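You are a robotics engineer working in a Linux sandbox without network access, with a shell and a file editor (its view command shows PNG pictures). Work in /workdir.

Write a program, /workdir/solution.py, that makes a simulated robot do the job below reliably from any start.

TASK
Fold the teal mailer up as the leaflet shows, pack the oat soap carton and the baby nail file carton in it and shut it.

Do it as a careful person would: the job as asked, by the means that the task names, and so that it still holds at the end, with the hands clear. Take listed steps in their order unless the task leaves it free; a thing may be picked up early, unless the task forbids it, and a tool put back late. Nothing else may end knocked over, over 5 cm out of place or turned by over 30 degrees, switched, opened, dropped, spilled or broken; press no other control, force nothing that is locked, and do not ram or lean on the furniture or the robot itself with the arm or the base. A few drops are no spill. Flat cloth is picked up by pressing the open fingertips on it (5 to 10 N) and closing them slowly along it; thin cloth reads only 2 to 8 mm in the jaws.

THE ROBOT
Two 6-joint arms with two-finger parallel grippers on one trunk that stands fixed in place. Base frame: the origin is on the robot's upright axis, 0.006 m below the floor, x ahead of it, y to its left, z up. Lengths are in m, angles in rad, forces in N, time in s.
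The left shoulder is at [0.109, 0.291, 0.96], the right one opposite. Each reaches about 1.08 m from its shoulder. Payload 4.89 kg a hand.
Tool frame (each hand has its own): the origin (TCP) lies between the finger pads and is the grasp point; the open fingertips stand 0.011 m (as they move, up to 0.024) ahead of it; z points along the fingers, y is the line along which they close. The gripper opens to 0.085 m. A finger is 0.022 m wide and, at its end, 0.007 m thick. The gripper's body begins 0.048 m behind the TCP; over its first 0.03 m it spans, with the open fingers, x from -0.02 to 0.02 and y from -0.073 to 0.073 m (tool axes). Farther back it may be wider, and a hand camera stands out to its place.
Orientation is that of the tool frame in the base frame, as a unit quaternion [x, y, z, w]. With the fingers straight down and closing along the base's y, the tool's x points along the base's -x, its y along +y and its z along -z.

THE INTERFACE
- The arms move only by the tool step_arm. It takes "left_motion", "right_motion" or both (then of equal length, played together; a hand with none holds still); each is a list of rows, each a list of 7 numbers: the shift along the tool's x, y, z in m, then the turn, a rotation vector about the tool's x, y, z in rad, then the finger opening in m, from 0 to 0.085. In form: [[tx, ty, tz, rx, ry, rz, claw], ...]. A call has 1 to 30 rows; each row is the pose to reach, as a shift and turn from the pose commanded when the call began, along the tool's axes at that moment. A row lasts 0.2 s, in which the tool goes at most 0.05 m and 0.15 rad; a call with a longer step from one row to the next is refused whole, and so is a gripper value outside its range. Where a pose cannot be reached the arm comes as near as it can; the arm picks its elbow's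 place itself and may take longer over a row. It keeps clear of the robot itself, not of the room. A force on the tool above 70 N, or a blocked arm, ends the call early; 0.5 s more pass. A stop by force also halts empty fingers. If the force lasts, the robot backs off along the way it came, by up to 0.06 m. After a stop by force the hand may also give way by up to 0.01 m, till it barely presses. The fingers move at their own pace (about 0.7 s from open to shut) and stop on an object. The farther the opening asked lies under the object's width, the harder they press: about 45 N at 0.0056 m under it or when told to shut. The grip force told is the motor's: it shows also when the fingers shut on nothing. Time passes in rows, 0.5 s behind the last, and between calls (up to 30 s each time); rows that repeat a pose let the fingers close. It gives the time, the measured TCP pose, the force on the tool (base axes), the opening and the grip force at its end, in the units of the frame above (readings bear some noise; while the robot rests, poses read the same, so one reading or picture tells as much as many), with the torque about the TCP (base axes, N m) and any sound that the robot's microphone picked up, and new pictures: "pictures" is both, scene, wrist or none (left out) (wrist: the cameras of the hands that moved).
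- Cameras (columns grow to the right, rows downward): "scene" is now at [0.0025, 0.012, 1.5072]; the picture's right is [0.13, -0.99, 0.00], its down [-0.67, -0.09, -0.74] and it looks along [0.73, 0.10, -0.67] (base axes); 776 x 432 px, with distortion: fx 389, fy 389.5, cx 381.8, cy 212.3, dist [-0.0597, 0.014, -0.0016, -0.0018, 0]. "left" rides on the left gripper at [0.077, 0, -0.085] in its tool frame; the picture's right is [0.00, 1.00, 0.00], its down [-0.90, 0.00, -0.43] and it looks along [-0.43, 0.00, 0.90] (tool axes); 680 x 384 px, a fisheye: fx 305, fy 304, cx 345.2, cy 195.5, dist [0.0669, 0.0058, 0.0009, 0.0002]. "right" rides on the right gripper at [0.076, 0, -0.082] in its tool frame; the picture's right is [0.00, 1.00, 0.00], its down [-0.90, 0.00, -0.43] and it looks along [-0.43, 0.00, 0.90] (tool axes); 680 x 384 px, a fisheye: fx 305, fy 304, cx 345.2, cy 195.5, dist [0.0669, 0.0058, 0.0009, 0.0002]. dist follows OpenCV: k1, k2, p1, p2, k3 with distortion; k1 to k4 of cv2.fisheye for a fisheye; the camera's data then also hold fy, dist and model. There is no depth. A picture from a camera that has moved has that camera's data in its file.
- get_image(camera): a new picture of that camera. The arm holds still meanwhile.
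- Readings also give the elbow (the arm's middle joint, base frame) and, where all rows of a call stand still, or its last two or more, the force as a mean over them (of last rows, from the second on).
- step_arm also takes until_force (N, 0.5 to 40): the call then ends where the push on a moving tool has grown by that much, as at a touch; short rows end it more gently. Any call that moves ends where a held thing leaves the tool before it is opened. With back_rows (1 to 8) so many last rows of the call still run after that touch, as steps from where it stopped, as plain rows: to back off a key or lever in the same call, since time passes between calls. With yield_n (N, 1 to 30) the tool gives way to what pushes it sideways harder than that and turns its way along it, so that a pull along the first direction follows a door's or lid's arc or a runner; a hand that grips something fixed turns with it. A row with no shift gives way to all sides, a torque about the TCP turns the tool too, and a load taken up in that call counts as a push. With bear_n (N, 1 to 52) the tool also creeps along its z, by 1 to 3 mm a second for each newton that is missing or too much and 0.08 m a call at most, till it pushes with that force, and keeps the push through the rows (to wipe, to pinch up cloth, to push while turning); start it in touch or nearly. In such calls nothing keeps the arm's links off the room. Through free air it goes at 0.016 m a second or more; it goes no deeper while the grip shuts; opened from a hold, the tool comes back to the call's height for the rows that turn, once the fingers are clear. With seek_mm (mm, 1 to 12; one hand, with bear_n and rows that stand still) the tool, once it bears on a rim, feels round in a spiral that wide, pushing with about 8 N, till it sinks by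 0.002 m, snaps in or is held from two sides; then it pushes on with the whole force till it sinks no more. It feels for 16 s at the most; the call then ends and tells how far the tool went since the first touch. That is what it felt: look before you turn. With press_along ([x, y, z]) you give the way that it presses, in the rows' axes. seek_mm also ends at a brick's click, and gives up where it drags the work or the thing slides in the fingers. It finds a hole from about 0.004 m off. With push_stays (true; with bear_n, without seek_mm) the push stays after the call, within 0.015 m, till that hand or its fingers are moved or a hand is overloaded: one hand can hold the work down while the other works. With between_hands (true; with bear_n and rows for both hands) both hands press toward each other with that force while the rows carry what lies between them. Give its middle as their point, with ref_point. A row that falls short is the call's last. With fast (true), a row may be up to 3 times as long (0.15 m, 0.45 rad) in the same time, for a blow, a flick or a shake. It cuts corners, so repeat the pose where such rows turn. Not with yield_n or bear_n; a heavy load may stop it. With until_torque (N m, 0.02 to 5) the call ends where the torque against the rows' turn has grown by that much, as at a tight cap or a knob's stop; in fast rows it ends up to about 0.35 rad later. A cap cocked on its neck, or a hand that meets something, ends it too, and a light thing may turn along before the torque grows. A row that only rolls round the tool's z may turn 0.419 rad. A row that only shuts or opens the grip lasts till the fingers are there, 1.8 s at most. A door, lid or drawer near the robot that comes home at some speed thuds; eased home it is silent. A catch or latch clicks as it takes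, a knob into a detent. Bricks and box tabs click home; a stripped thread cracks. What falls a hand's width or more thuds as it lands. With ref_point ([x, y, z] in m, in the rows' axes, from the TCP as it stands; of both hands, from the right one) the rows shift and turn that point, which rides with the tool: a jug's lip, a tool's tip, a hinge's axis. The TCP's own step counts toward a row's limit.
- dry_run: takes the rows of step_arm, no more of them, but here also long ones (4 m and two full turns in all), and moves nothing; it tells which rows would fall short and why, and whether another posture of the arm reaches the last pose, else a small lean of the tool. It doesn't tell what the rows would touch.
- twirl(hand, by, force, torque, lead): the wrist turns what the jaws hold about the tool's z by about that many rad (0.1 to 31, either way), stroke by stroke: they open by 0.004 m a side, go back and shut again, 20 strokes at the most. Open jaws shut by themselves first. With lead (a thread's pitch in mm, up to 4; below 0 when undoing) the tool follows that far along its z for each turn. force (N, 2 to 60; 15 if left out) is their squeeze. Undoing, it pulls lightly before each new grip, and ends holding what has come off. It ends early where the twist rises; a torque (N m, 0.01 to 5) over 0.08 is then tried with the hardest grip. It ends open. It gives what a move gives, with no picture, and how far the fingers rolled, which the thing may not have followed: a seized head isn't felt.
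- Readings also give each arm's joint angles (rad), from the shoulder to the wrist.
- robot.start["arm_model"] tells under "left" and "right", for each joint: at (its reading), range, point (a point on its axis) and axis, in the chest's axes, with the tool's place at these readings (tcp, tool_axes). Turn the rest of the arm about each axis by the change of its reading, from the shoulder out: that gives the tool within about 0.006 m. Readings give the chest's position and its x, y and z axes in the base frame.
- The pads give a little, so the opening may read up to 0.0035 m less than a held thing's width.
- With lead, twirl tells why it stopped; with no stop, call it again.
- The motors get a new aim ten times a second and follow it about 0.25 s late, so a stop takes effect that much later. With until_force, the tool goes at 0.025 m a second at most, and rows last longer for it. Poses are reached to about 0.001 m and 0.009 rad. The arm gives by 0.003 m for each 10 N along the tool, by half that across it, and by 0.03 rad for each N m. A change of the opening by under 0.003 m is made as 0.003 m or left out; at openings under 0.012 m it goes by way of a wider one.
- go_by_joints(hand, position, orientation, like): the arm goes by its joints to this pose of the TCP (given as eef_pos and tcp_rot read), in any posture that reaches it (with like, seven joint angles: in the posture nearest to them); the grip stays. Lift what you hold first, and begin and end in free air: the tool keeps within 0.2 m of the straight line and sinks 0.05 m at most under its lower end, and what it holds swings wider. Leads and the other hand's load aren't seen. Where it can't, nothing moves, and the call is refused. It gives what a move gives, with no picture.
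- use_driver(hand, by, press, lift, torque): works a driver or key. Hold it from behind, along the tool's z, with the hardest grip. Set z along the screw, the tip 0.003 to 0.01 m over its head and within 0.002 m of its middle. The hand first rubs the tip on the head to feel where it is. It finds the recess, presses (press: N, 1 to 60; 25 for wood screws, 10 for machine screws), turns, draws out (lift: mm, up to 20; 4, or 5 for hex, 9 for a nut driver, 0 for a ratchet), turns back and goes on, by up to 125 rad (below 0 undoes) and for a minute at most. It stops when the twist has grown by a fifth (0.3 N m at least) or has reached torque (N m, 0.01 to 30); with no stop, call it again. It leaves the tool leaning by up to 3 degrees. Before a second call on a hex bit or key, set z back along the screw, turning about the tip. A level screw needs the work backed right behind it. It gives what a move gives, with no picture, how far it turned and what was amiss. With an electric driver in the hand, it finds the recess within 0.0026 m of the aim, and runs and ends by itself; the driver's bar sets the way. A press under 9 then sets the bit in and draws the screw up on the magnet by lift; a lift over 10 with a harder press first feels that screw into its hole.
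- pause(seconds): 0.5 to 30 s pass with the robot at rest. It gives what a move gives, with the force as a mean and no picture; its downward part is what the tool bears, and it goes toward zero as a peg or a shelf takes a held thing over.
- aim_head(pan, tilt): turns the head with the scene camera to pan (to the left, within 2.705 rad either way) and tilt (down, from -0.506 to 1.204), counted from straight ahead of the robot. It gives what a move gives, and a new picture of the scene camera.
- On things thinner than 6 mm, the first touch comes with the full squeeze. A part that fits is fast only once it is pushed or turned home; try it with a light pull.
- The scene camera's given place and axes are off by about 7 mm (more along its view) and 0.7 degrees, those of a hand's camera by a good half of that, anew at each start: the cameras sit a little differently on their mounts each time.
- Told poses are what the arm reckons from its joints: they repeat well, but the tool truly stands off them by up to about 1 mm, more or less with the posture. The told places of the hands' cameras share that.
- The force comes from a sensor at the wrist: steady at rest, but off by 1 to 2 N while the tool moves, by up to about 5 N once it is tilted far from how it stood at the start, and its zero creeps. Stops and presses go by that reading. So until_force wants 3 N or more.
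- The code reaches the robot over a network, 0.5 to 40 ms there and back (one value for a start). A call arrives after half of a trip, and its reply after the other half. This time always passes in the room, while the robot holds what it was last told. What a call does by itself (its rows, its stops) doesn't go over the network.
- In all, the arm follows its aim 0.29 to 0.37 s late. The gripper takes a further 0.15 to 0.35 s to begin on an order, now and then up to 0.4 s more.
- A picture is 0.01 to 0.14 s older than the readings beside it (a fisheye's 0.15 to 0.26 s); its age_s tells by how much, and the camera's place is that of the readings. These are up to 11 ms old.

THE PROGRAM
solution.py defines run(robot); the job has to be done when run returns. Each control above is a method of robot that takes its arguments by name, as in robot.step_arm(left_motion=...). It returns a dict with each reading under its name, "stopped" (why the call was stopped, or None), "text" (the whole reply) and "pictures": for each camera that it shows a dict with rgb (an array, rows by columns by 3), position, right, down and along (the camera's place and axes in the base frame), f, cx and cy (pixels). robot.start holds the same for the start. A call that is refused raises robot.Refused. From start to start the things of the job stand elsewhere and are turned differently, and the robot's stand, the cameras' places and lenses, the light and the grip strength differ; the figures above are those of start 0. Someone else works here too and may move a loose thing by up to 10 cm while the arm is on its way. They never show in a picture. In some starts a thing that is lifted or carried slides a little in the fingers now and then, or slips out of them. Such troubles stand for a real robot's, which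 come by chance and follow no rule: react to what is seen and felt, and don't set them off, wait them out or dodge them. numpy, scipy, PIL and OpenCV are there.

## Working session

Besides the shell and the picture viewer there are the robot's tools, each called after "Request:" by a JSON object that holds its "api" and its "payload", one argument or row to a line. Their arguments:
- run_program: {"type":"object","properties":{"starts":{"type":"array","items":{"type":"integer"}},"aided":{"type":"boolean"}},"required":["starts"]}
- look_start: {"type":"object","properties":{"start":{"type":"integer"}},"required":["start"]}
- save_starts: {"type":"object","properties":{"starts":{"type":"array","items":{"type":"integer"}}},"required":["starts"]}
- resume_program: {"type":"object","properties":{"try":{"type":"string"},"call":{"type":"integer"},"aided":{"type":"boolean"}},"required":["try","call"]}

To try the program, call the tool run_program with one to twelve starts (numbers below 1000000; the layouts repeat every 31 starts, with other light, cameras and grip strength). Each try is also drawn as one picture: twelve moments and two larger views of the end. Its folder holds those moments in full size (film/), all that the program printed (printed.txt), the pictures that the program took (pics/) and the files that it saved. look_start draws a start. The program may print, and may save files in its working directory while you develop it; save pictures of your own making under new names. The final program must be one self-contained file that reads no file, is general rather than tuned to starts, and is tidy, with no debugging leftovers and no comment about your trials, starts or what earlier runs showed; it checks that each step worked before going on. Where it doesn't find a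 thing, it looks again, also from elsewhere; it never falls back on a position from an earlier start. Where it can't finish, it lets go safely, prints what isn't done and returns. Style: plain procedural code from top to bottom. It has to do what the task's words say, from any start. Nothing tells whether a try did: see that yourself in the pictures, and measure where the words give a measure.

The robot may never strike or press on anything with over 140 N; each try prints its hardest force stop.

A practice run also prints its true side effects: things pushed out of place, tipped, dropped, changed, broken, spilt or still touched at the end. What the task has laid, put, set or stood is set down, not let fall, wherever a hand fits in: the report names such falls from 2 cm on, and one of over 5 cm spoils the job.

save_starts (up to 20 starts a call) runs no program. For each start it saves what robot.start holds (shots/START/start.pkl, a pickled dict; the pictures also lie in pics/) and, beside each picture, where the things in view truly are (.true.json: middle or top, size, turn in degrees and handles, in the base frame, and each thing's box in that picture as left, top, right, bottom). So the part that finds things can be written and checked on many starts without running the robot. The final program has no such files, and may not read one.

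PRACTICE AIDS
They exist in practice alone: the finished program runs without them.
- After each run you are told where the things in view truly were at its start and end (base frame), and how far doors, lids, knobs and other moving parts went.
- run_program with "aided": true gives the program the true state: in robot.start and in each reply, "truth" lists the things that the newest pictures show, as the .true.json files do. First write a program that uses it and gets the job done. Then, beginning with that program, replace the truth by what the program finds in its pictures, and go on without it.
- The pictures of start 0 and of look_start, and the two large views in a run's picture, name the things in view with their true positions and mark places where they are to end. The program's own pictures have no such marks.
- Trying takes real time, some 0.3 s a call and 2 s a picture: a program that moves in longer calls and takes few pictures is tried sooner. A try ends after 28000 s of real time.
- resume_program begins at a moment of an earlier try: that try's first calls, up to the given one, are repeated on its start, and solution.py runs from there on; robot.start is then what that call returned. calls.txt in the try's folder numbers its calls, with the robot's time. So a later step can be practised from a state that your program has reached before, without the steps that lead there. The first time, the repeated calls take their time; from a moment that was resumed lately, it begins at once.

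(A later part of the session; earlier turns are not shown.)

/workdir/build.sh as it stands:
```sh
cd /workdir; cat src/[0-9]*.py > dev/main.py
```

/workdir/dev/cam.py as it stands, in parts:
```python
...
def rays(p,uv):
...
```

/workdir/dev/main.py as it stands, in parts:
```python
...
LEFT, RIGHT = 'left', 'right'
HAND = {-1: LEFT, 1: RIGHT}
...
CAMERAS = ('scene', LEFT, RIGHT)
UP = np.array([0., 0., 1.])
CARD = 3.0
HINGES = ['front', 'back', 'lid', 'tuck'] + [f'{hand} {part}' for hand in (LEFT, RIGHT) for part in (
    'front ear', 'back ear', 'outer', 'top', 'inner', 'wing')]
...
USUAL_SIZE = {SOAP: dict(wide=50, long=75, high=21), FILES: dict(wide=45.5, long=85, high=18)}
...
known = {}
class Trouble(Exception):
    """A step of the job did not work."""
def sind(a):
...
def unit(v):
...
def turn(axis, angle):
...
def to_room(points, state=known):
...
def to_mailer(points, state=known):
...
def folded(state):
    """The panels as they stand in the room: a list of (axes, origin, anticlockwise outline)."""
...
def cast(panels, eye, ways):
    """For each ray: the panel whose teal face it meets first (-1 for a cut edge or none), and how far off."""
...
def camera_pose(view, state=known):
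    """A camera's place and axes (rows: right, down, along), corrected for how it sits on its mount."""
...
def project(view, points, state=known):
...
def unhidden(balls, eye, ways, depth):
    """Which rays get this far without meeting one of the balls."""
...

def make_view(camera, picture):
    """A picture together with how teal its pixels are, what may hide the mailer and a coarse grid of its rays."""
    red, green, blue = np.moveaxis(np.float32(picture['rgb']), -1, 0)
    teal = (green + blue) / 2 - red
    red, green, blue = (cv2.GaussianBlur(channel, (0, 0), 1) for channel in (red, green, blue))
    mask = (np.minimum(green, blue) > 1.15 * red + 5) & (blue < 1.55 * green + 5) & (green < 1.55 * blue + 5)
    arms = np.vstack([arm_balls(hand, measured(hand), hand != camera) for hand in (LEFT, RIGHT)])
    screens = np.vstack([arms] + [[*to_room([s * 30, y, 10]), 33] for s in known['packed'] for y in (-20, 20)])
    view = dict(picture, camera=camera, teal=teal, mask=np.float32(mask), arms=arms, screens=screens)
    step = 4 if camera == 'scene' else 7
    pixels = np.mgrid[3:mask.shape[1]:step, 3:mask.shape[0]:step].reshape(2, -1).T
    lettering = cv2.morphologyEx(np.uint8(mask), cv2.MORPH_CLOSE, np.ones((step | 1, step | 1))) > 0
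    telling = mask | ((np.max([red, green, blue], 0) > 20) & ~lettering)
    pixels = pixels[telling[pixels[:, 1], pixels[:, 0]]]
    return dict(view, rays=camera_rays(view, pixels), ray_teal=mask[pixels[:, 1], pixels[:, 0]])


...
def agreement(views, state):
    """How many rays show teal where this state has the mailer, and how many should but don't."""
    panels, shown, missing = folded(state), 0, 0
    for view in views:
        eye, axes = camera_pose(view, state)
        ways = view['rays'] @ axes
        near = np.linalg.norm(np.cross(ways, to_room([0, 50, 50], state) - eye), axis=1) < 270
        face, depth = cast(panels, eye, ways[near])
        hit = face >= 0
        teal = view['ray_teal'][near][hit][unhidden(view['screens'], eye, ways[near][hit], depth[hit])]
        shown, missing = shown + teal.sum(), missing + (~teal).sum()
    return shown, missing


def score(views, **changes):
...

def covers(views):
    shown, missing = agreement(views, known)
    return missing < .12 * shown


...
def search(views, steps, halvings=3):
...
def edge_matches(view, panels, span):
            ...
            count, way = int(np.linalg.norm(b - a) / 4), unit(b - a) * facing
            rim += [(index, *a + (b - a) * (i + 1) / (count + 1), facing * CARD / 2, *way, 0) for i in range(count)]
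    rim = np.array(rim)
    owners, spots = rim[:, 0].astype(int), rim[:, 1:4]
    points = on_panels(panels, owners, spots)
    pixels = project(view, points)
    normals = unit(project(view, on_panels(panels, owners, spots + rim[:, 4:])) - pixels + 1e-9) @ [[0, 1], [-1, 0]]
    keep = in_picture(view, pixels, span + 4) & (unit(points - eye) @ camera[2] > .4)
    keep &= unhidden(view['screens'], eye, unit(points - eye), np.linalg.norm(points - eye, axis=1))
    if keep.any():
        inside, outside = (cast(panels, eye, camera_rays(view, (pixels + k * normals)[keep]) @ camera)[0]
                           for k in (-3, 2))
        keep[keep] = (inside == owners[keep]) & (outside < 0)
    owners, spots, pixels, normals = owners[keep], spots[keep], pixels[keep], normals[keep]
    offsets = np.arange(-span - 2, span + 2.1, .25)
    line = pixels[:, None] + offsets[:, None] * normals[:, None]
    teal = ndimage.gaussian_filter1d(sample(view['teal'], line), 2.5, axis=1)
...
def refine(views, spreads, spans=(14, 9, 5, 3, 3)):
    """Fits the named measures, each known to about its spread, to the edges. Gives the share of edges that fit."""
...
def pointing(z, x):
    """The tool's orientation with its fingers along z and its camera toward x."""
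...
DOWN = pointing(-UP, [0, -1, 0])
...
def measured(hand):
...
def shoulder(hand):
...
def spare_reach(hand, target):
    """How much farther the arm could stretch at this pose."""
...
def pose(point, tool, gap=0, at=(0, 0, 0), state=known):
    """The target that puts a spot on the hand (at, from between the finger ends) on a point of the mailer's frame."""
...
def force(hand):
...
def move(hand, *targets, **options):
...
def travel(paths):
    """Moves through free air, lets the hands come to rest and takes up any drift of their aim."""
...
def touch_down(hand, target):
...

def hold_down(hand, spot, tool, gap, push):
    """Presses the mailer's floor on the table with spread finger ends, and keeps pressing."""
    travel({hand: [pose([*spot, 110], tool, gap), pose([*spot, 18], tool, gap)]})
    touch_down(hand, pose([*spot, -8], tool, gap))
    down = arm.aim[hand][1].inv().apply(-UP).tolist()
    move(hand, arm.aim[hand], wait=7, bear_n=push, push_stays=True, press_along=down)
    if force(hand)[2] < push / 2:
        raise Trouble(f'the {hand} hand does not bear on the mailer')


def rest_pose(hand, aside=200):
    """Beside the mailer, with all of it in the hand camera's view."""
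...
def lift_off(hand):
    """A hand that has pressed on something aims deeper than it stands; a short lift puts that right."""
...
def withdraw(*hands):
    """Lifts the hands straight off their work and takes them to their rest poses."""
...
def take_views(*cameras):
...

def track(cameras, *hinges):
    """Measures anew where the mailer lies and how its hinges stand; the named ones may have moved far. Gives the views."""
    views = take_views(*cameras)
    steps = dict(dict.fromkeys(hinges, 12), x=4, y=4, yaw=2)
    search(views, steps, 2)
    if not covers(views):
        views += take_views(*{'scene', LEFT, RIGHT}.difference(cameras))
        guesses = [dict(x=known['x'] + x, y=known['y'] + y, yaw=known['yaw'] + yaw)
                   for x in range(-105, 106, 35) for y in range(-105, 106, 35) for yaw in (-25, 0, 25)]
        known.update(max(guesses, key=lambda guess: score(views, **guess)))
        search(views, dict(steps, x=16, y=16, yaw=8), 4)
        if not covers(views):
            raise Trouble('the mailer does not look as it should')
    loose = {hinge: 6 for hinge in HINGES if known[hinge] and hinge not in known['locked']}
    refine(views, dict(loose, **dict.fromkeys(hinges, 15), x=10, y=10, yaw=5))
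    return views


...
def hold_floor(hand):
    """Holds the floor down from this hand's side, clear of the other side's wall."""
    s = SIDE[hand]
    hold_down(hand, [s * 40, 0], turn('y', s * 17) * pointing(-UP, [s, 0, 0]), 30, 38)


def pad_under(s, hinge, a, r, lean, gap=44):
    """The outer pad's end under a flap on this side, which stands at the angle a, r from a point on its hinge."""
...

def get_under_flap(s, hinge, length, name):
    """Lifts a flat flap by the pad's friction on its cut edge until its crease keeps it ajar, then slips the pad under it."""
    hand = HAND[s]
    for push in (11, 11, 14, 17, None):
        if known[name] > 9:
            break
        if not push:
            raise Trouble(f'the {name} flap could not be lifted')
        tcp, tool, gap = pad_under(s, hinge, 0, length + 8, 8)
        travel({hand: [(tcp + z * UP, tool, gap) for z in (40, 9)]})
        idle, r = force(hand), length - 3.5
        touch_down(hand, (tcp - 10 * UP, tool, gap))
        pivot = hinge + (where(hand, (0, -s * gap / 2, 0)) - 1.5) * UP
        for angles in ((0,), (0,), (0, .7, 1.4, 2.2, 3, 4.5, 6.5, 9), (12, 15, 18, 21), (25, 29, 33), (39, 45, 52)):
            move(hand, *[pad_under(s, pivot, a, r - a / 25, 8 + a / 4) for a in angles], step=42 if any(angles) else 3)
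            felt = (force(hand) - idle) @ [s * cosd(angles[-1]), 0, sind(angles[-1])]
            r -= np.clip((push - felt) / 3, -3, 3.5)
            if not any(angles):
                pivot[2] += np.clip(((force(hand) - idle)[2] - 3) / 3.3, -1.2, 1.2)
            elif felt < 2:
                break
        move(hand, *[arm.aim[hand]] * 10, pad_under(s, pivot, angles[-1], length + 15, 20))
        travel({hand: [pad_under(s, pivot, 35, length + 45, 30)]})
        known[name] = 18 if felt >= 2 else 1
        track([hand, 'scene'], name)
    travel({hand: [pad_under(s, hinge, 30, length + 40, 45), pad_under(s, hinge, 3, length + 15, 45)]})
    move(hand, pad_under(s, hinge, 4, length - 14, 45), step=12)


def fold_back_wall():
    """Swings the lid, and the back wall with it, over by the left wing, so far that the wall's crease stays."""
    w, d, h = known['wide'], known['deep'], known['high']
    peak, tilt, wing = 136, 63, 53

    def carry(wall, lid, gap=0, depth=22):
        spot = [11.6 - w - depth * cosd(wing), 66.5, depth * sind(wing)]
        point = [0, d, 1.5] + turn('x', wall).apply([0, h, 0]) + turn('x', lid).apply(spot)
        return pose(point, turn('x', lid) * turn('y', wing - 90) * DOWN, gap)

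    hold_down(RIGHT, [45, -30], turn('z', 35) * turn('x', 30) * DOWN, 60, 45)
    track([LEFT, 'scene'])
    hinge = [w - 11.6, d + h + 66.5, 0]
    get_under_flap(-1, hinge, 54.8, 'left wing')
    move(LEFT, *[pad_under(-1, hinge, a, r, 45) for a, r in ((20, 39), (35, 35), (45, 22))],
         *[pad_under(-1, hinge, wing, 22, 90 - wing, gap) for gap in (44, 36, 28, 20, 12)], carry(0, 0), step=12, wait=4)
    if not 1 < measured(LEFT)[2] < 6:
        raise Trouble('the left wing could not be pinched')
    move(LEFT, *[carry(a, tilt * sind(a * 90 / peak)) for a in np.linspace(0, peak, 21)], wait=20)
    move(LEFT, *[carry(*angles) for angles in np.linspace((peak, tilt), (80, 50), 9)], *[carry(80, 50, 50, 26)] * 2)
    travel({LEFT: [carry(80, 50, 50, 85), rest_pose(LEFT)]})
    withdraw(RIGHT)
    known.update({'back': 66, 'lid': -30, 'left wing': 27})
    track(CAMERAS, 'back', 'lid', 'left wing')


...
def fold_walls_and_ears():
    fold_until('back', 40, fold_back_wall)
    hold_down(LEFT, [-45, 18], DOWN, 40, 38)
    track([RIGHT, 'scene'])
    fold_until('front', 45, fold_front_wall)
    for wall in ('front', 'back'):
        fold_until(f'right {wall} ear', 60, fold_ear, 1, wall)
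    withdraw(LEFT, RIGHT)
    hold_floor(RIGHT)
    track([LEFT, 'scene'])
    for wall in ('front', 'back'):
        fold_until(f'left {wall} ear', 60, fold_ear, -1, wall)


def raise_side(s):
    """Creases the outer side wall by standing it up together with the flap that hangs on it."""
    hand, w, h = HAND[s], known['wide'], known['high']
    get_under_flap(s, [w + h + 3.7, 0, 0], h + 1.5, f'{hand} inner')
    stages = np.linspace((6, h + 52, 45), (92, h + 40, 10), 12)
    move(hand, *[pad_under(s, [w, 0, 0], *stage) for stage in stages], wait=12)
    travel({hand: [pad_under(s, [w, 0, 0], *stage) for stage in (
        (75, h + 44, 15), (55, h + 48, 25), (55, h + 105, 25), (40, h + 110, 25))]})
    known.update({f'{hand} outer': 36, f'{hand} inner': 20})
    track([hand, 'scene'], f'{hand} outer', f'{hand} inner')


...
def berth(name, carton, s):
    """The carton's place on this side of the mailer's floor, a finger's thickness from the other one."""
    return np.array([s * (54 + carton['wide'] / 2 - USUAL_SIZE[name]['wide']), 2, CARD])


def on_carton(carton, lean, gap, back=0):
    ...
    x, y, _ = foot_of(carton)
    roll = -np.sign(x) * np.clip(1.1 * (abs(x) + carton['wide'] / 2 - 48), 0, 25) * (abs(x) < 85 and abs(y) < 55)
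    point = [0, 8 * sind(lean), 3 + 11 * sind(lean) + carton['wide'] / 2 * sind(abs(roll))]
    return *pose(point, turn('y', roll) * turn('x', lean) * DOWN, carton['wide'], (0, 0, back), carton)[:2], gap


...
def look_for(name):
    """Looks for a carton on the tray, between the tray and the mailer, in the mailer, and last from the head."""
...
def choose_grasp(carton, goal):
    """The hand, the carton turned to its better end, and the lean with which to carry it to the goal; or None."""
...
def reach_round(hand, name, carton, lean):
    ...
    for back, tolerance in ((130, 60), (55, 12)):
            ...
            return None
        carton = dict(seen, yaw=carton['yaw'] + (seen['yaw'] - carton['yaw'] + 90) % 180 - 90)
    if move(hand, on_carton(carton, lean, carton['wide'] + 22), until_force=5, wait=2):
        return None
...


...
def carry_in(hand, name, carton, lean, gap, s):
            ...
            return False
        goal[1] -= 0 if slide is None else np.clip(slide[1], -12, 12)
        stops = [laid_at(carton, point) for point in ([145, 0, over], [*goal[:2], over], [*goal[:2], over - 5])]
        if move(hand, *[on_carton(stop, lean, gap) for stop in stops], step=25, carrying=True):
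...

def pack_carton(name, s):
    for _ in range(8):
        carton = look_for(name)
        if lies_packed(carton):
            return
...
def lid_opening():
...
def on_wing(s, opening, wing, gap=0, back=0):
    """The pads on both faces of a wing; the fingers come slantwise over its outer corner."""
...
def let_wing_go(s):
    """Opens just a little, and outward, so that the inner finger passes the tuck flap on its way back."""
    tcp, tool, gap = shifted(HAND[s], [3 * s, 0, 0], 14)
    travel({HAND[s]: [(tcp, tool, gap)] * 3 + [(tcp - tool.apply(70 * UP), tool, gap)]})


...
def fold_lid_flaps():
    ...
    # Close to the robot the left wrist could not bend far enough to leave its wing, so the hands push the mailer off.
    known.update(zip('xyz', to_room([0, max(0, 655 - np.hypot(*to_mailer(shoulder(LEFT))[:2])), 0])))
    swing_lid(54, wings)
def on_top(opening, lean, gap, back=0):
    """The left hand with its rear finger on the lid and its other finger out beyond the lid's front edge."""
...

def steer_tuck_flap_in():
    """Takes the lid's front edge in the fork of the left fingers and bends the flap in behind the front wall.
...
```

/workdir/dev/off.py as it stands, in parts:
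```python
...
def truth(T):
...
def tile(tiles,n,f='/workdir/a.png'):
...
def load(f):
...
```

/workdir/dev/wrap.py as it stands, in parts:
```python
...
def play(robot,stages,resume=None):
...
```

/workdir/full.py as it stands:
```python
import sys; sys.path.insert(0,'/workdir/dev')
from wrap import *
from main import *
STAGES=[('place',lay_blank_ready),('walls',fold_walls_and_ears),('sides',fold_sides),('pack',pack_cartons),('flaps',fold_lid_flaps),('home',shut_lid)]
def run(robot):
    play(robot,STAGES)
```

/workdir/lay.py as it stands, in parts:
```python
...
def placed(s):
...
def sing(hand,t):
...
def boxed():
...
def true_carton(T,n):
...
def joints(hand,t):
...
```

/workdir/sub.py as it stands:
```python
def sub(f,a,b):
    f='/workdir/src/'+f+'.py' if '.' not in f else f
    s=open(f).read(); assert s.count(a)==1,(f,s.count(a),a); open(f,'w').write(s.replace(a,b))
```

```bash
cd /workdir && cat > t7.py <<'E'
from lay import *
import re
for s in range(31):
    T=placed(s); tool=turn('z',35)*turn('x',30)*DOWN
    y=max([y for y in range(-30,191,10) if min(spare_reach(RIGHT,pose([45,y,z],tool,60)) for z in (0,110))>10] or [-99])
    boxed(); off=max(0,655-np.hypot(*to_mailer(shoulder(LEFT))[:2])); out=[]
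    for k in (0,1):
        if k: known.update(zip('xyz',to_room([0,off,0])))
        for n in (SOAP,FILES):
            if n not in T: continue
            c=true_carton(T,n); g=choose_grasp(c,berth(n,c,-1)); out.append(g and (g[0][0],g[2]))
    pin=pose([99,0,66],turn('y',20)*pointing(-UP,[1,0,0]),60)
    print(s,'hold y',y,'off',round(off),out,'R wing',round(spare_reach(RIGHT,on_wing(1,100,94))),'pin',round(spare_reach(RIGHT,pin)),round(sing(RIGHT,pin)))
for run in sorted(glob.glob('runs/056_*')):
    L=open(run+'/log.txt').read().split('\n'); d=pickle.load(open(run+'/v011.pkl','rb')); T={t['name']:t for t in d['truth']}; k2=pickle.load(open(run+'/s023.pkl','rb'))[1]
    zs=[float(re.search(r'[lr]\[([^]]*)\]',l)[1].split()[2]) for l in L[:14] if 'STOP' in l]
    print(run[9:],'true',round(truth(T)['z'],1),'est1',round(d['known']['z']-truth(T)['z'],1),'est2',round(k2['z']-truth(T)['z'],1),'touch',np.array(zs)+d['known']['z']-truth(T)['z'],[round(float(re.search(r'[lr]\[([^]]*)\]',l)[1].split()[2])+k2['z']-truth(T)['z'],1) for l in L if 'STOP' in l and 'get_under' in l])
E
python t7.py
```

```text
0 hold y 160 off 0 [None, ('l', 12), None, ('l', 12)] R wing 93 pin 107 72
1 hold y 190 off 0 [('r', 0), ('r', 0), ('r', 0), ('r', 0)] R wing 242 pin 245 71
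2 hold y 190 off 0 [('r', 0), ('r', 0), ('r', 0), ('r', 0)] R wing 164 pin 195 72
3 hold y 190 off 0 [('r', 0), ('r', 0), ('r', 0), ('r', 0)] R wing 149 pin 131 70
4 hold y 190 off 57 [('r', 0), ('r', 0), ('r', 12), ('r', 12)] R wing 95 pin 110 72
5 hold y 190 off 123 [('r', 0), ('r', 0), ('l', 0), ('l', 0)] R wing 44 pin 51 71
6 hold y 190 off 0 [('r', 0), ('r', 0), ('r', 0), ('r', 0)] R wing 195 pin 205 71
7 hold y 190 off 5 [('r', 0), ('r', 0), ('r', 0), ('r', 0)] R wing 236 pin 247 71
8 hold y 190 off 70 [('r', 0), ('r', 18), ('r', 12), ('r', 18)] R wing 86 pin 90 71
9 hold y 190 off 20 [('r', 0), ('r', 0), ('r', 0), ('r', 0)] R wing 166 pin 189 72
10 hold y 150 off 0 [('r', 12), ('r', 6), ('r', 12), ('r', 6)] R wing 84 pin 100 72
11 hold y 190 off 0 [('r', 0), ('r', 0), ('r', 0), ('r', 0)] R wing 264 pin 275 71
12 hold y 190 off 0 [('r', 0), ('r', 0), ('r', 0), ('r', 0)] R wing 251 pin 259 71
13 hold y 160 off 17 [('r', 36), ('r', 18), ('r', 36), ('r', 18)] R wing 77 pin 90 72
14 hold y 190 off 0 [('r', 0), ('r', 0), ('r', 0), ('r', 0)] R wing 206 pin 199 70
15 hold y 190 off 88 [('r', 0), ('r', 0), ('r', 0), ('r', 6)] R wing 116 pin 126 71
16 hold y 190 off 101 [('r', 0), ('r', 0), ('r', 12), ('r', 12)] R wing 69 pin 64 71
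17 hold y 190 off 0 [('r', 0), ('r', 0), ('r', 0), ('r', 0)] R wing 249 pin 251 71
18 hold y 190 off 35 [('r', 0), ('l', 6), ('r', 0), ('l', 6)] R wing 110 pin 126 72
19 hold y 190 off 25 [('r', 0), ('r', 0), ('r', 0), ('r', 0)] R wing 161 pin 151 70
20 hold y 190 off 0 [('r', 0), ('r', 0), ('r', 0), ('r', 0)] R wing 286 pin 315 72
21 hold y 190 off 0 [('r', 0), ('r', 0), ('r', 0), ('r', 0)] R wing 155 pin 158 71
22 hold y 190 off 0 [('r', 0), ('r', 0), ('r', 0), ('r', 0)] R wing 155 pin 171 72
23 hold y 190 off 0 [('r', 0), ('r', 0), ('r', 0), ('r', 0)] R wing 182 pin 182 71
24 hold y 190 off 0 [('r', 0), ('r', 0), ('r', 0), ('r', 0)] R wing 279 pin 301 71
25 hold y 190 off 38 [('r', 0), ('r', 0), ('r', 0), ('r', 0)] R wing 195 pin 199 71
26 hold y 190 off 0 [('r', 0), ('r', 0), ('r', 0), ('r', 0)] R wing 152 pin 140 70
27 hold y 160 off 0 [('r', 30), ('r', 30), ('r', 30), ('r', 30)] R wing 125 pin 87 70
28 hold y 190 off 0 [('r', 0), None, ('r', 0), None] R wing 148 pin 148 71
29 hold y 190 off 38 [('r', 0), ('r', 0), ('r', 0), ('r', 0)] R wing 147 pin 169 72
30 hold y 100 off 45 [('l', 0), ('l', 0), ('l', 0), ('l', 0)] R wing 2 pin 23 72
start11 true 734.2 est1 2.9 est2 -0.6 touch [3.7 4.3] [np.float64(4.0), np.float64(3.8), np.float64(4.2)]
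start12 true 737.8 est1 -1.3 est2 -1.2 touch [4.4 4.3] [np.float64(4.5), np.float64(4.3), np.float64(4.0)]
start14 true 733.8 est1 -0.4 est2 -1.2 touch [3.2 4.3] [np.float64(3.7), np.float64(3.5), np.float64(4.2)]
start2 true 748.8 est1 -1.9 est2 -0.6 touch [4.6 3.1] [np.float64(5.0), np.float64(4.9), np.float64(4.8), np.float64(4.6)]
start28 true 737.2 est1 -5.4 est2 -0.1 touch [4.3 4.4] [np.float64(4.5), np.float64(4.2), np.float64(4.4)]
start3 true 731.8 est1 -1.6 est2 -1.2 touch [3.8 3.4] [np.float64(3.4), np.float64(3.5), np.float64(3.5)]Traceback (most recent call last):
  File "/workdir/t7.py", line 15, in <module>
    L=open(run+'/log.txt').read().split('\n'); d=pickle.load(open(run+'/v011.pkl','rb')); T={t['name']:t for t in d['truth']}; k2=pickle.load(open(run+'/s023.pkl','rb'))[1]
                                                             ~~~~^^^^^^^^^^^^^^^^^^^^^^
FileNotFoundError: [Errno 2] No such file or directory: 'runs/056_start31/v011.pkl'
```

```bash
cd /workdir && cat > t7.py <<'E'
from lay import *
def err(T):
    t=T['teal mailer']; return np.r_[to_mailer(np.array(t['centre'])*1000)[:2],(t['yaw']-known['yaw']+180)%360-180]
V=[load(f'runs/056_start9/v{n}.pkl') for n in (307,306,305)][::-1]; T=V[0][1]; V=[v for v,_ in V]; k0=dict(known)
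print({n[12:]:t['now'] for n,t in T.items() if 'now' in t})
loose=[h for h in HINGES if known[h] and h not in known['locked']]
for views in (V[:2],V):
  for hinges in (['tuck'],['tuck','right wing'],loose):
    known.update(k0); search(views,dict(dict.fromkeys(hinges,12),x=4,y=4,yaw=2),2); a=[agreement([v],known) for v in views]; e=err(T)
    refine(views,{**dict.fromkeys(loose,6),**dict.fromkeys(hinges,15),'x':10,'y':10,'yaw':5})
    print(len(views),len(hinges),e,np.array(a).ravel(),'->',err(T),np.array([agreement([v],known) for v in views]).ravel(),[round(known[h]) for h in loose])
print(loose)
for s in (5,16,8,30):
    placed(s); boxed(); k=dict(known); print(s,arm.model[LEFT]['range'][3],end=' ')
    for lim,back,side in ((655,70,0),(625,40,0),(625,40,40)):
        known.update(k); known.update(zip('xyz',to_room([0,max(0,lim-np.hypot(*to_mailer(shoulder(LEFT))[:2])),0]))); t=on_wing(-1,54,94,14,back); print(np.round(joints(LEFT,(t[0]+turn('z',known['yaw']).apply([-side,0,0]),*t[1:])),2).tolist(),end=' ')
    print()
E
python t7.py
```

```text
{'right lid wing': 2.3, 'right wall top': 80.8, 'lid': -1.2, 'right outer wall': 89.6, 'right inner wall': 98.4, 'tuck flap': 72.7, 'left lid wing': 25.0, 'back wall': 90.8, 'front wall': 89.4, 'left wall top': 85.0, 'left outer wall': 89.6, 'left inner wall': 94.3}
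2 1 [ 1.5  2.5 -4.8] [341  42 240  29] -> [-0.9 -1.4  0.2] [354  35 235  22] [89, 90, 2, 71, 23, 3]
2 2 [ 1.4  2.6 -2.8] [340  42 238  26] -> [-1.  -1.3  0.3] [353  36 235  22] [89, 91, 0, 72, 23, 1]
2 6 [-4.6  8.4 -5.8] [350  54 243  33] -> [-0.9 -1.3  0.2] [354  35 235  22] [89, 90, 2, 71, 23, 3]
3 1 [ 1.5  2.5 -4.8] [341  42 240  29 392  46] -> [-0.1 -0.6  0.4] [354  39 234  22 415  23] [89, 89, 3, 71, 24, 3]
3 2 [ 1.5  2.5 -4.8] [341  42 240  29 392  46] -> [-0.2 -0.8  0.5] [352  36 233  22 415  26] [89, 90, 1, 72, 24, 1]
3 6 [-4.7  8.3 -4.8] [347  55 245  36 400  61] -> [-0.2 -0.7  0.4] [352  37 233  22 415  26] [89, 90, 1, 72, 24, 1]
['front', 'back', 'lid', 'tuck', 'left wing', 'right wing']
5 [0.03491, 2.86234] [0.89, 2.41, 4.59] [0.92, 2.41, 4.62] [0.93, 2.45, 4.68] 
16 [0.03491, 2.86234] [0.89, 2.39, 4.55] [0.92, 2.38, 4.58] [0.94, 2.44, 4.66] 
8 [0.03491, 2.86234] [0.92, 2.38, 4.58] [0.95, 2.37, 4.6] [0.96, 2.43, 4.68] 
30 [0.03491, 2.86234] [0.94, 2.4, 4.62] [0.97, 2.39, 4.65] [0.97, 2.4, 4.66] 
```

```bash
cd /workdir && cat > t7.py <<'E'
from lay import *
V=[load(f'runs/056_start9/v{n}.pkl') for n in (307,306,305)][::-1]; T=V[0][1]; V=[v for v,_ in V]; k0=dict(known)
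print(np.round(arm.model[LEFT]['range'],2).tolist())
loose=[h for h in HINGES if known[h] and h not in known['locked']]
search(V,dict(tuck=12,x=4,y=4,yaw=2),2); refine(V,{**dict.fromkeys(loose,10),'x':10,'y':10,'yaw':5})
tl=[]
for view in V[:2]:
    eye, axes = camera_pose(view); ways = view['rays'] @ axes; face, depth = cast(folded(known), eye, ways)
    ok=(face>=0)&unhidden(view['screens'],eye,ways,depth)&~view['ray_teal']; im=np.uint8(255*(view['rgb']/255)**.6)
    P=np.int32(project(view,eye+ways[ok]*100).round()); print([view['rgb'][y,x].tolist() for x,y in P[::4]])
    for p in P: cv2.circle(im,p.tolist(),1,(255,0,0),-1)
    if view['camera']=='scene':
        c=np.int32(project(view,to_room([0,30,50]))).clip([170,96],[776-170,432-96]); im=cv2.resize(im[c[1]-96:c[1]+96,c[0]-170:c[0]+170],None,fx=2,fy=2)
    tl.append(im)
tile(tl,2)
E
python t7.py
```

```text
[[-2.97, 2.97], [-1.66, 1.95], [0.0, 0.0], [0.03, 2.86], [-1.15, 4.76], [-2.97, 2.97], [-3.05, 3.05]]
[[115, 150, 138], [69, 71, 52], [127, 151, 136], [103, 49, 60], [68, 69, 54], [209, 182, 63], [226, 214, 196], [207, 181, 67], [53, 65, 56], [62, 67, 53]]
[[26, 35, 30], [76, 71, 59], [224, 208, 129], [31, 57, 47], [62, 67, 37], [71, 73, 63]]
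```

View /workdir/a.png

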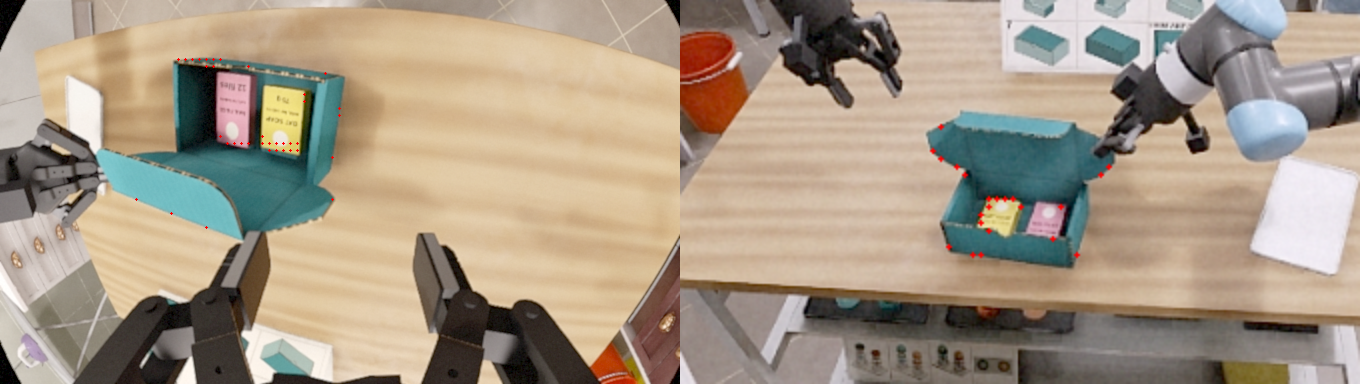

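```bash
cd /workdir && cat > t7.py <<'E'
from sub import sub
sub('20_camera','''def make_view(camera, picture):
    """A picture together with how teal its pixels are, what may hide the mailer and a coarse grid of its rays."""''','''def screens(view, state):
    """Balls that cover what hides parts of the mailer: the arms and the packed cartons."""
    return np.vstack([view['arms']] + [[*to_room([s * 32, y, 10], state), 33] for s in state['packed'] for y in (-15, 25)])


def make_view(camera, picture):
    """A picture together with how teal its pixels are, where the arms were and a coarse grid of its rays."""''')
sub('20_camera','''    screens = np.vstack([arms] + [[*to_room([s * 30, y, 10]), 33] for s in known['packed'] for y in (-20, 20)])
''','')
sub('20_camera',", arms=arms, screens=screens)",", arms=arms)")
sub('30_fit',"unhidden(view['screens'], eye, ways[near][hit]","unhidden(screens(view, state), eye, ways[near][hit]")
sub('30_fit',"unhidden(view['screens'], eye, unit(points","unhidden(screens(view, known), eye, unit(points")
sub('30_fit','''def covers(views):
    shown, missing = agreement(views, known)
    return missing < .12 * shown''','''def covers(views, slack=.12):
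    shown, missing = agreement(views, known)
    return missing < slack * shown''')
sub('40_motion','''def hold_down(hand, spot, tool, gap, push):
    """Presses the mailer's floor on the table with spread finger ends, and keeps pressing."""
    travel({hand: [pose([*spot, 110], tool, gap), pose([*spot, 18], tool, gap)]})
    touch_down(hand, pose([*spot, -8], tool, gap))''','''def hold_down(hand, spot, tool, gap, push, heights=(110, 18)):
    """Presses the mailer on the table with spread finger ends, and keeps pressing."""
    travel({hand: [pose(spot + z * UP, tool, gap) for z in heights]})
    touch_down(hand, pose(spot - 8 * UP, tool, gap))''')
sub('40_motion','''def track(cameras, *hinges):
    """Measures anew where the mailer lies and how its hinges stand; the named ones may have moved far. Gives the views."""
    views = take_views(*cameras)
    steps = dict(dict.fromkeys(hinges, 12), x=4, y=4, yaw=2)
    search(views, steps, 2)
    if not covers(views):
        views += take_views(*{'scene', LEFT, RIGHT}.difference(cameras))
        guesses = [dict(x=known['x'] + x, y=known['y'] + y, yaw=known['yaw'] + yaw)
                   for x in range(-105, 106, 35) for y in range(-105, 106, 35) for yaw in (-25, 0, 25)]
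        known.update(max(guesses, key=lambda guess: score(views, **guess)))
        search(views, dict(steps, x=16, y=16, yaw=8), 4)
        if not covers(views):
            raise Trouble('the mailer does not look as it should')
    loose = {hinge: 6 for hinge in HINGES if known[hinge] and hinge not in known['locked']}
    refine(views, dict(loose, **dict.fromkeys(hinges, 15), x=10, y=10, yaw=5))
    return views
''','''def track(cameras, *hinges, guesses=({},)):
    """Measures anew where the mailer lies and how its hinges stand, starting from the best of the guesses.

    The named hinges may have moved far. Gives the views."""
    views = take_views(*cameras)
    loose = {hinge: 6 for hinge in HINGES if known[hinge] and hinge not in known['locked']}
    for step, halvings, slack in ((4, 2, .1), (16, 4, .16)):
        if step > 4:
            views += take_views(*[camera for camera in CAMERAS if camera not in cameras])
            guesses = [dict(x=known['x'] + x, y=known['y'] + y, yaw=known['yaw'] + yaw)
                       for x in range(-105, 106, 35) for y in range(-105, 106, 35) for yaw in (-25, 0, 25)]
        known.update(max(guesses, key=lambda guess: score(views, **guess)))
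        search(views, dict(dict.fromkeys(hinges, 12), x=step, y=step, yaw=step / 2), halvings)
        refine(views, dict(loose, **dict.fromkeys(hinges, 15), x=10, y=10, yaw=5))
        if covers(views, slack):
            return views
    raise Trouble('the mailer does not look as it should')
''')
sub('60_fold',"hold_down(hand, [s * 40, 0], turn","hold_down(hand, [s * 40, 0, 0], turn")
sub('60_fold',"hold_down(LEFT, [-45, 18], DOWN","hold_down(LEFT, [-45, 18, 0], DOWN")
sub('60_fold','''    hold_down(RIGHT, [45, -30], turn('z', 35) * turn('x', 30) * DOWN, 60, 45)
    track([LEFT, 'scene'])
    hinge = [w - 11.6, d + h + 66.5, 0]
    get_under_flap(-1, hinge, 54.8, 'left wing')
''','''    # The blank turns away from the hand that lifts the wing unless it is held in line with that hand's push.
    hinge, holder = [w - 11.6, d + h + 66.5, 0], turn('z', 35) * turn('x', 30) * DOWN
    y = next((y for y in range(170, 0, -10) if spare_reach(RIGHT, pose([45, y, 110], holder)) > 20), 0)
    hold_down(RIGHT, [45, y, 0], holder, 60, 45)
    track([LEFT, 'scene'])
    set_flap_ajar(-1, hinge, 54.8, 'left wing')
    lift_off(RIGHT)
    hold_down(RIGHT, [45, -30, 0], holder, 60, 45, (45, 18))
    track([LEFT, 'scene'])
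    get_under_flap(-1, hinge, 54.8)
''')
sub('60_fold','''def get_under_flap(s, hinge, length, name):
    """Lifts a flat flap by the pad's friction on its cut edge until its crease keeps it ajar, then slips the pad under it."""''','''def set_flap_ajar(s, hinge, length, name):
    """Lifts a flat flap by the pad's friction on its cut edge until its crease keeps it ajar."""''')
sub('60_fold','''        if known[name] > 9:
            break
''','''        if known[name] > 9:
            return
''')
sub('60_fold','''    travel({hand: [pad_under(s, hinge, 30, length + 40, 45), pad_under(s, hinge, 3, length + 15, 45)]})
    move(hand, pad_under''','''

def get_under_flap(s, hinge, length):
    travel({HAND[s]: [pad_under(s, hinge, 30, length + 40, 45), pad_under(s, hinge, 3, length + 15, 45)]})
    move(HAND[s], pad_under''')
sub('60_fold','''    get_under_flap(s, [w + h + 3.7, 0, 0], h + 1.5, f'{hand} inner')
''','''    set_flap_ajar(s, [w + h + 3.7, 0, 0], h + 1.5, f'{hand} inner')
    get_under_flap(s, [w + h + 3.7, 0, 0], h + 1.5)
''')
sub('70_pack','''    """The carton's place on this side of the mailer's floor, a finger's thickness from the other one."""
    return np.array([s * (54 + carton['wide'] / 2 - USUAL_SIZE[name]['wide']), 2, CARD])''','''    """The carton's place on this side of the floor: a finger's thickness from the other one, well behind the tuck flap."""
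    return np.array([s * (54 + carton['wide'] / 2 - USUAL_SIZE[name]['wide']),
                     min(12, known['deep'] - 4 - carton['long'] / 2), CARD])''')
sub('70_pack',"point = [0, 8 * sind(lean), 3 + 11 * sind(lean)","point = [0, 8 * sind(lean), carton.get('grasp height', 3) + 11 * sind(lean)")
sub('70_pack',"carton = dict(seen, yaw=carton['yaw'] + (seen['yaw'] - carton['yaw'] + 90) % 180 - 90)","carton = {**carton, **seen, 'yaw': carton['yaw'] + (seen['yaw'] - carton['yaw'] + 90) % 180 - 90}")
sub('70_pack',"for point in ([145, 0, over], [*goal[:2], over], [*goal[:2], over - 5])]","for point in ([145, 0, over], [goal[0], y, over], [goal[0], y, over - 20])]")
sub('70_pack','''        goal[1] -= 0 if slide is None else np.clip(slide[1], -12, 12)
''','''        y = 0 if slide is None else -np.clip(slide[1], -12, 12)
        goal[1] += y
''')
sub('70_pack','''    for _ in range(8):
        carton = look_for(name)
''','''    for attempt in range(8):
        # A carton that has been drawn or dropped may lie against the tray's rim, so the fingers then stay above that.
        carton = {**look_for(name), 'grasp height': 10 if attempt % 4 else 3}
''')
sub('80_lid','''    travel({HAND[s]: [(tcp, tool, gap)] * 3 + [(tcp - tool.apply(70 * UP), tool, gap)]})
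''','''    back, aside = tcp - tool.apply(44 * UP), turn('z', known['yaw']).apply([40 * s, 0, 0])
    travel({HAND[s]: [(point, tool, gap) for point in (tcp, tcp, tcp, back, back + aside)]})
''')
sub('80_lid',"max(0, 655 - np.hypot","max(0, 630 - np.hypot")
s=open('src/80_lid.py').read(); i=s.index('def steer_tuck_flap_in')
s=s[:i]+'''def in_fork(opening, tuck, back=0):
    """The lid's front edge in the fork of the left fingers, which hold the tuck flap at this angle."""
    _, y, z = turn('x', 180 - opening).apply([0, 32, 1.5] + turn('x', tuck).apply([0, 36, -1.5]))
    return on_top(opening, np.degrees(np.arctan2(-z, -y)), np.hypot(y, z), back)


def pin_mailer():
    """The light mailer would slide from under the lid's spring, so the right hand presses on its right wall."""
    ridge, tool = np.array([known['wide'] + 5.5, 0, known['high'] + 1]), turn('y', 20) * pointing(-UP, [1, 0, 0])
    travel({RIGHT: [pose(ridge + [60, 0, 50], tool, 60)]})
    track([RIGHT, 'scene'], 'lid')
    hold_down(RIGHT, ridge, tool, 60, 25, (10,))


def steer_tuck_flap_in():
    """Lowers the lid in the fork and bends the flap in behind the front wall. Tells whether it went freely."""
    for opening, tuck in ((52, 80), (49, 92), (44, 105), (37, 118), (29, 118), (22, 116)):
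        move(LEFT, in_fork(min(opening, lid_opening()), tuck), step=5, wait=1)
        if force(LEFT)[2] > 20:
            return False
    move(LEFT, *[on_top(*stage) for stage in ((22, 30, 44), (21, 20, 50), (19, 10, 56), (15, 0, 60))], step=8)
    return True


def lid_is_shut():
    """Looks from low beside the lid, where a gap or a flap left outside would show."""
    withdraw(LEFT)
    withdraw(RIGHT)
    travel({LEFT: [pose([-200, 20, 50], turn('y', -55) * DOWN, 84)]})
    known.update({'left wing': 90, 'right wing': 90})
    views = track(CAMERAS, 'lid', guesses=[dict(lid=180 - known['back'] - opening, tuck=tuck)
                                           for opening in range(0, 91, 10) for tuck in (90, 65)])
    travel({LEFT: [rest_pose(LEFT)]})
    return lid_opening() < 5 and max(score(views, tuck=tuck) for tuck in range(-15, 61, 15)) < 1.05 * score(views)


def shut_lid():
    let_wing_go(-1)
    travel({LEFT: [rest_pose(LEFT)]})
    for beyond in (6, 10, 14):
        track([LEFT, 'scene'], 'tuck')
        opening = lid_opening()
        if opening > 27:
            travel({LEFT: [in_fork(opening, known['tuck'] - 12, back) for back in (60, 25)]})
            move(LEFT, in_fork(opening, known['tuck'] - 12), step=8)
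        else:
            travel({LEFT: [on_top(opening + 10, 0, 60, back) for back in (40, 0)]})
        if measured(RIGHT)[2] < 10:
            let_wing_go(1)
        pin_mailer()
        if opening <= 27 or steer_tuck_flap_in():
            move(LEFT, *[on_top(opening, -1, 60) for opening in (10, 4, 0, -beyond)], step=3, wait=15, until_force=25)
        if lid_is_shut():
            return
    raise Trouble('the lid is not shut with its flaps inside')


'''
open('src/80_lid.py','w').write(s)
E
python t7.py && sh build.sh && cat > solution.py <<'E'
import sys; sys.path.insert(0,'/workdir/dev')
from wrap import *
from main import *
def run(robot):
    play(robot,[('flaps',fold_lid_flaps),('home',shut_lid)],('056_start11',287))
E
grep -n "screens" dev/*.py | head -20; sed -n '285,289p' runs/056_start11/calls.txt | cut -c1-80
```

```text
dev/main.py:197:def screens(view, state):
dev/main.py:229:        teal = view['ray_teal'][near][hit][unhidden(screens(view, state), eye, ways[near][hit], depth[hit])]
dev/main.py:283:    keep &= unhidden(screens(view, known), eye, unit(points - eye), np.linalg.norm(points - eye, axis=1))
285 514.2 s get_image
286 516.8 s step_arm
287 518.2 s step_arm
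288 518.2 s get_image
289 518.3 s get_image
```

Request:
{"api": "resume_program", "payload": {
  "try": "056_start11",
  "call": 287,
  "aided": true
}}

```text
start 11: the program ran to its end; ended at 628 s after 58 calls; force stops 0; side effects: none; picture: runs/057_start11/film.png
truly, at the start (base frame, m): teal mailer middle [0.709, -0.102, 0.736], turned -97.0 degrees; oat soap carton middle [0.619, -0.453, 0.749], turned -7.0 degrees; teal mailer inside top [0.713, -0.102, 0.737], turned -97.0 degrees; baby nail file carton middle [0.712, -0.465, 0.747], turned -7.0 degrees; gift tray middle [0.666, -0.459, 0.739], turned -7.0 degrees; teal mailer left front ear middle [0.638, 0.023, 0.736], turned to -0.0 degrees (shut 90.0, open 0.0); teal mailer front wall middle [0.622, -0.091, 0.736], turned to -0.0 degrees (shut 90.0, open 0.0); teal mailer left outer wall middle [0.725, 0.022, 0.736], turned to 0.0 degrees (shut 90.0, open 0.0); teal mailer left wall top middle [0.73, 0.057, 0.736], turned to -0.0 degrees (shut 90.0, open 0.0); teal mailer left inner wall middle [0.734, 0.091, 0.736], turned to -0.0 degrees (shut 90.0, open 0.0); teal mailer right inner wall middle [0.685, -0.294, 0.736], turned to -0.0 degrees (shut 90.0, open 0.0); teal mailer left back ear middle [0.81, 0.001, 0.736], turned to 0.0 degrees (shut 90.0, open 0.0); teal mailer right wall top middle [0.689, -0.26, 0.736], turned to -0.0 degrees (shut 90.0, open 0.0); teal mailer right front ear middle [0.609, -0.205, 0.736], turned to -0.0 degrees (shut 90.0, open 0.0); teal mailer back wall middle [0.797, -0.113, 0.736], turned to -0.0 degrees (shut 90.0, open 0.0); teal mailer right outer wall middle [0.694, -0.226, 0.736], turned to 0.0 degrees (shut 90.0, open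 0.0)
truly, at the end (base frame, m): teal mailer middle [0.695, 0.024, 0.736], turned -98.0 degrees; teal mailer left wall top middle [0.708, 0.113, 0.799], turned to 93.8 degrees (shut 90.0, open 0.0); teal mailer right wall top middle [0.683, -0.066, 0.799], turned to 80.4 degrees (shut 90.0, open 0.0); teal mailer left outer wall middle [0.709, 0.116, 0.768], turned to 89.6 degrees (shut 90.0, open 0.0); teal mailer right outer wall middle [0.682, -0.069, 0.768], turned to 89.6 degrees (shut 90.0, open 0.0); teal mailer left inner wall middle [0.708, 0.109, 0.767], turned to 85.6 degrees (shut 90.0, open 0.0); teal mailer right lid wing middle [0.685, -0.058, 0.773], turned to 89.0 degrees (shut 90.0, open 0.0); teal mailer right inner wall middle [0.683, -0.062, 0.769], turned to 98.9 degrees (shut 90.0, open 0.0); teal mailer lid middle [0.696, 0.024, 0.797], turned to 91.2 degrees (shut 90.0, open 0.0); teal mailer front wall middle [0.639, 0.032, 0.767], turned to 89.2 degrees (shut 90.0, open 0.0); gift tray middle [0.666, -0.459, 0.739], turned -7.0 degrees
truly, parts that move: teal mailer left front ear turns from 90 (shut) to 0 (open) degrees: -0 at the start, -0 to 142.9 on the way, 89.5 at the end; teal mailer front wall turns from 90 (shut) to 0 (open) degrees: -0 at the start, -0 to 128.4 on the way, 89.2 at the end; teal mailer left outer wall turns from 90 (shut) to 0 (open) degrees: 0 at the start, 0 to 90.5 on the way, 89.6 at the end; teal mailer left wall top turns from 90 (shut) to 0 (open) degrees: -0 at the start, -0.3 to 93.8 on the way, 93.8 at the end; teal mailer left inner wall turns from 90 (shut) to 0 (open) degrees: -0 at the start, -0 to 140.1 on the way, 85.6 at the end; teal mailer right inner wall turns from 90 (shut) to 0 (open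) degrees: -0 at the start, -0 to 139.9 on the way, 98.9 at the end; teal mailer left back ear turns from 90 (shut) to 0 (open) degrees: 0 at the start, 0 to 142.7 on the way, 89.5 at the end; teal mailer right wall top turns from 90 (shut) to 0 (open) degrees: -0 at the start, -0.3 to 81.6 on the way, 80.4 at the end
```

```bash
cd /workdir && python lg.py 057 | sed -E 's/(soap|file)\[([^ ]+) ([^ ]+)[^]]*\]/\1\3/g' | cut -c1-170
```

```text
# 057_start11
== flaps @287 t=518 real=0
288 see M[-4.5 -0.4 0.9 -0 0 ] lt=91 rt=80 lfe=90 lw=25 rfe=90 lo=90 li=88 ro=90 ri=99 lbe=90 rbe=90
290 see front=89 lid=-34 back=89
290 TRACK 0.02 M[0.9 -0.8 0.9 0.1 0 ]
291 pinch_wing:1315 l[-146.4 95.6 179.1] F[-0.9 -0.4 -1.8] g63.6/0.0 
293 TRACK 0.04 M[-0.1 -0.9 0.9 0.2 0 ]
294 pinch_wing:1317 l[-109.1 82 123.6] F[-0.3 -1.4 -1 ] g3.2/80.6 M[-1.1 -1 0.9 0.2 0 ]
295 swing_lid:1337 l[-109 44.8 127.9] F[-0.4 -1.5 2.2] g3.2/80.1 M[0.3 4.2 0.9 1.2 0 ] file3.8 lid=-1
296 pinch_wing:1315 r[152.9 42.6 181 ] F[3.8 -2.2 -1.3] g64.9/0.2 M[0.5 3.2 0.9 1.2 0 ]
298 TRACK 0.03 M[2.3 -1.2 0.9 0.2 0 ]
299 pinch_wing:1317 r[110.3 50.8 125.9] F[2.6 -2.8 -1.5] g3.2/79.9 M[3.2 -0.1 0.9 0.2 0 ] rw=12
300 let_wing_go:1330 l[-174 31.1 161.6] F[-0.3 -2.1 -0.9] g14.1/0.1 M[-1.5 7.5 0.9 -4.8 0 ] soap10.8 file3.5 rw=7 lw=28
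301 fold_tuck_flap:1350 l[57 81.4 218.4] F[0.1 0 -0.9] g0.0/68.3 M[-2.8 10.4 0.9 -6.8 0 ] soap13.7
302 fold_tuck_flap:1351 l[56.2 13 151.1] F[-0.8 -1 2.4] g0.0/68.8 M[-1.6 8.5 0.9 -4.8 0 ] soap10.9 tuck=126
303 fold_tuck_flap:1351 l[56.2 13 151.1] F[-1 -1.3 1.8] g0.0/68.6 M[-1.7 9.5 0.9 -5.8 0 ]
304 fold_tuck_flap:1352 l[-169.8 30.1 235.5] F[0.2 -0.3 -0.5] g64.5/0.0 M[-5.1 13.2 0.9 -8.8 0 ] soap17.6 file5.2 rw=3 tuck=73
306 TRACK 0.04 M[0.2 -1 0.9 -0.2 0 ]
307 pinch_wing:1315 l[-147.7 22.1 180.9] F[0.2 -2 -0.9] g64.5/0.2 M[-1.5 1.7 0.9 -1.2 0 ] soap2
308 see M[-0.5 1.9 0.9 -1.2 0 ]
309 TRACK 0.04 M[-0.3 -0.4 0.9 0.1 0 ]
310 pinch_wing:1317 l[-109 42.8 125.5] F[-1.2 -2.1 -0.9] g3.2/80.0 lw=25
311 swing_lid:1337 l[-80.2 38.8 130.5] F[-0.3 -0.9 -0.7] g2.7/80.0 r[80 38.4 130.8] F[1 -0.7 -0.8] g3.2/79.8 M[-1.5 0.3 0.9 -0.9 0 ] rw=93 lw=95 lid=-11
313 swing_lid:1337 l[-79.6 -4.2 96.9] F[1.9 -2.9 0.8] g2.7/79.7 r[80.4 -4.3 98.4] F[-1.8 -0.3 3.2] g2.7/80.9 M[0.7 -0.2 0.9 -0.9 0 ] soap-3.9 file-9.4 lid=35
== home @313 t=573 real=145
314 let_wing_go:1330 l[-121.1 -45.7 109.3] F[1.9 -2.2 0.6] g14.1/0.2 M[-0 -1.4 0.9 -0.9 0 ] lw=87
315 shut_lid:1418 l[-199.9 -79.8 180.4] F[-0.6 -0.9 -1.4] g84.8/0.1 
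317 TRACK 0.03 M[-0.9 -1.1 0.9 -0.5 0 ]
318 shut_lid:1423 l[-17.9 -5.9 164.1] F[-1.1 0.6 -1.9] g59.6/0.0 
319 shut_lid:1424 l[-9.9 -14 142.7] F[-1.1 0.8 -1.1] g59.6/0.0 
320 let_wing_go:1330 r[120.1 -44.8 109.5] F[-0.2 -1.7 -3.1] g14.1/0.0 M[-1.7 -5.5 0.9 0.5 0 ] soap-8.1 file-12.3 lid=30 rw=86
321 pin_mailer:1389 r[159 -0.5 113.6] F[2.4 -1.1 -0.7] g60.1/0.1 M[-1.5 -6.4 0.9 0.5 0 ] tuck=76 lw=85
323 TRACK 0.06 M[1.9 -1.1 0.9 0.4 0 ] lid 33/29 rw 94/85
324 hold_down:614 r[99.1 -0.1 74.2] F[1.9 -0.8 -0.4] g60.1/0.0 M[1.5 -3.3 0.9 0.4 0 ] tuck=79 lid=28
325 hold_down:615 r[99 0.6 65.5] F[2.5 -0.8 0.4] g60.5/0.3 STOP 
326 hold_down:617 r[98.3 0.7 64.5] F[4.1 -2.8 21 ] g61.1/9.2 
327 steer_tuck_flap_in:1397 l[-9.7 -15.1 137.4] F[0.2 1.6 1.9] g53.1/1.5 M[-0.3 -7.9 0.9 3.4 0 ] soap-11.8 file-11.7 tuck=95
329 steer_tuck_flap_in:1397 l[-11.3 -18.4 126.5] F[-0.1 -3 1.1] g42.4/2.1 STOP stopped in row 4 (left hand): the held thing left the tool M[-1.7 -10.4 0.9 7.4 0 ] soap-15
333 steer_tuck_flap_in:1397 l[-9.5 -32 87.7] F[0.4 -4 4.7] g39.9/3.4 M[-2.3 -8.5 0.9 7.4 0 ] tuck=130 lid=60
334 steer_tuck_flap_in:1400 l[-10 -46.6 91.6] F[-0.2 0.9 2.3] g60.1/0.9 M[-2 -9.4 0.9 7.4 0 ] tuck=104 lid=68
335 shut_lid:1431 l[-9.4 -48.7 67.1] F[0.7 0.2 8.9] g60.5/2.7 M[-2.3 -8.5 0.9 7.4 0 ] lid=91 tuck=88 lw=89
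336 lift_off:629 l[-10.3 -49.9 81.6] F[-0.4 -0.7 -1.1] g59.6/0.1 
337 withdraw:637 l[-199.9 -80.2 180.8] F[-0.4 -1 -1.4] g84.8/0.0 
338 lift_off:629 r[98.8 0.3 69.6] F[2.5 -1 -0.4] g60.1/0.1 STOP stopped in row 3 (right hand): the held thing left the tool M[-2 -9.4 0.9 7.4 0 ]
339 lift_off:629 r[98.7 0.6 84.5] F[2.9 -0.6 -0.2] g60.1/0.0 
340 withdraw:637 r[200.4 -80.6 179.8] F[3.3 -1 -0.2] g84.0/0.1 
341 lid_is_shut:1408 l[-200.4 20.5 49.5] F[-1.1 -1.2 -2.6] g84.8/0.0 
344 TRACK 0.03 M[0.8 -1 0.9 -0.1 0 ]
345 lid_is_shut:1412 l[-199.9 -80.1 179.7] F[-0.8 -1.6 -1.6] g84.8/0.1 
== END @345 t=628 real=257
```

```bash
cd /workdir && cat > t7.py <<'E'
from sub import sub
sub('80_lid',"turn('y', 20) * pointing(-UP, [1, 0, 0])","turn('y', 17) * pointing(-UP, [1, 0, 0])")
sub('80_lid',"[60, 0, 50], tool, 60)","[60, 0, 50], tool, 72)")
sub('80_lid',"ridge, tool, 60, 25, (10,))","ridge, tool, 72, 34, (10,))")
E
python t7.py && sh build.sh && cp full.py solution.py
```

```text
(no output)
```

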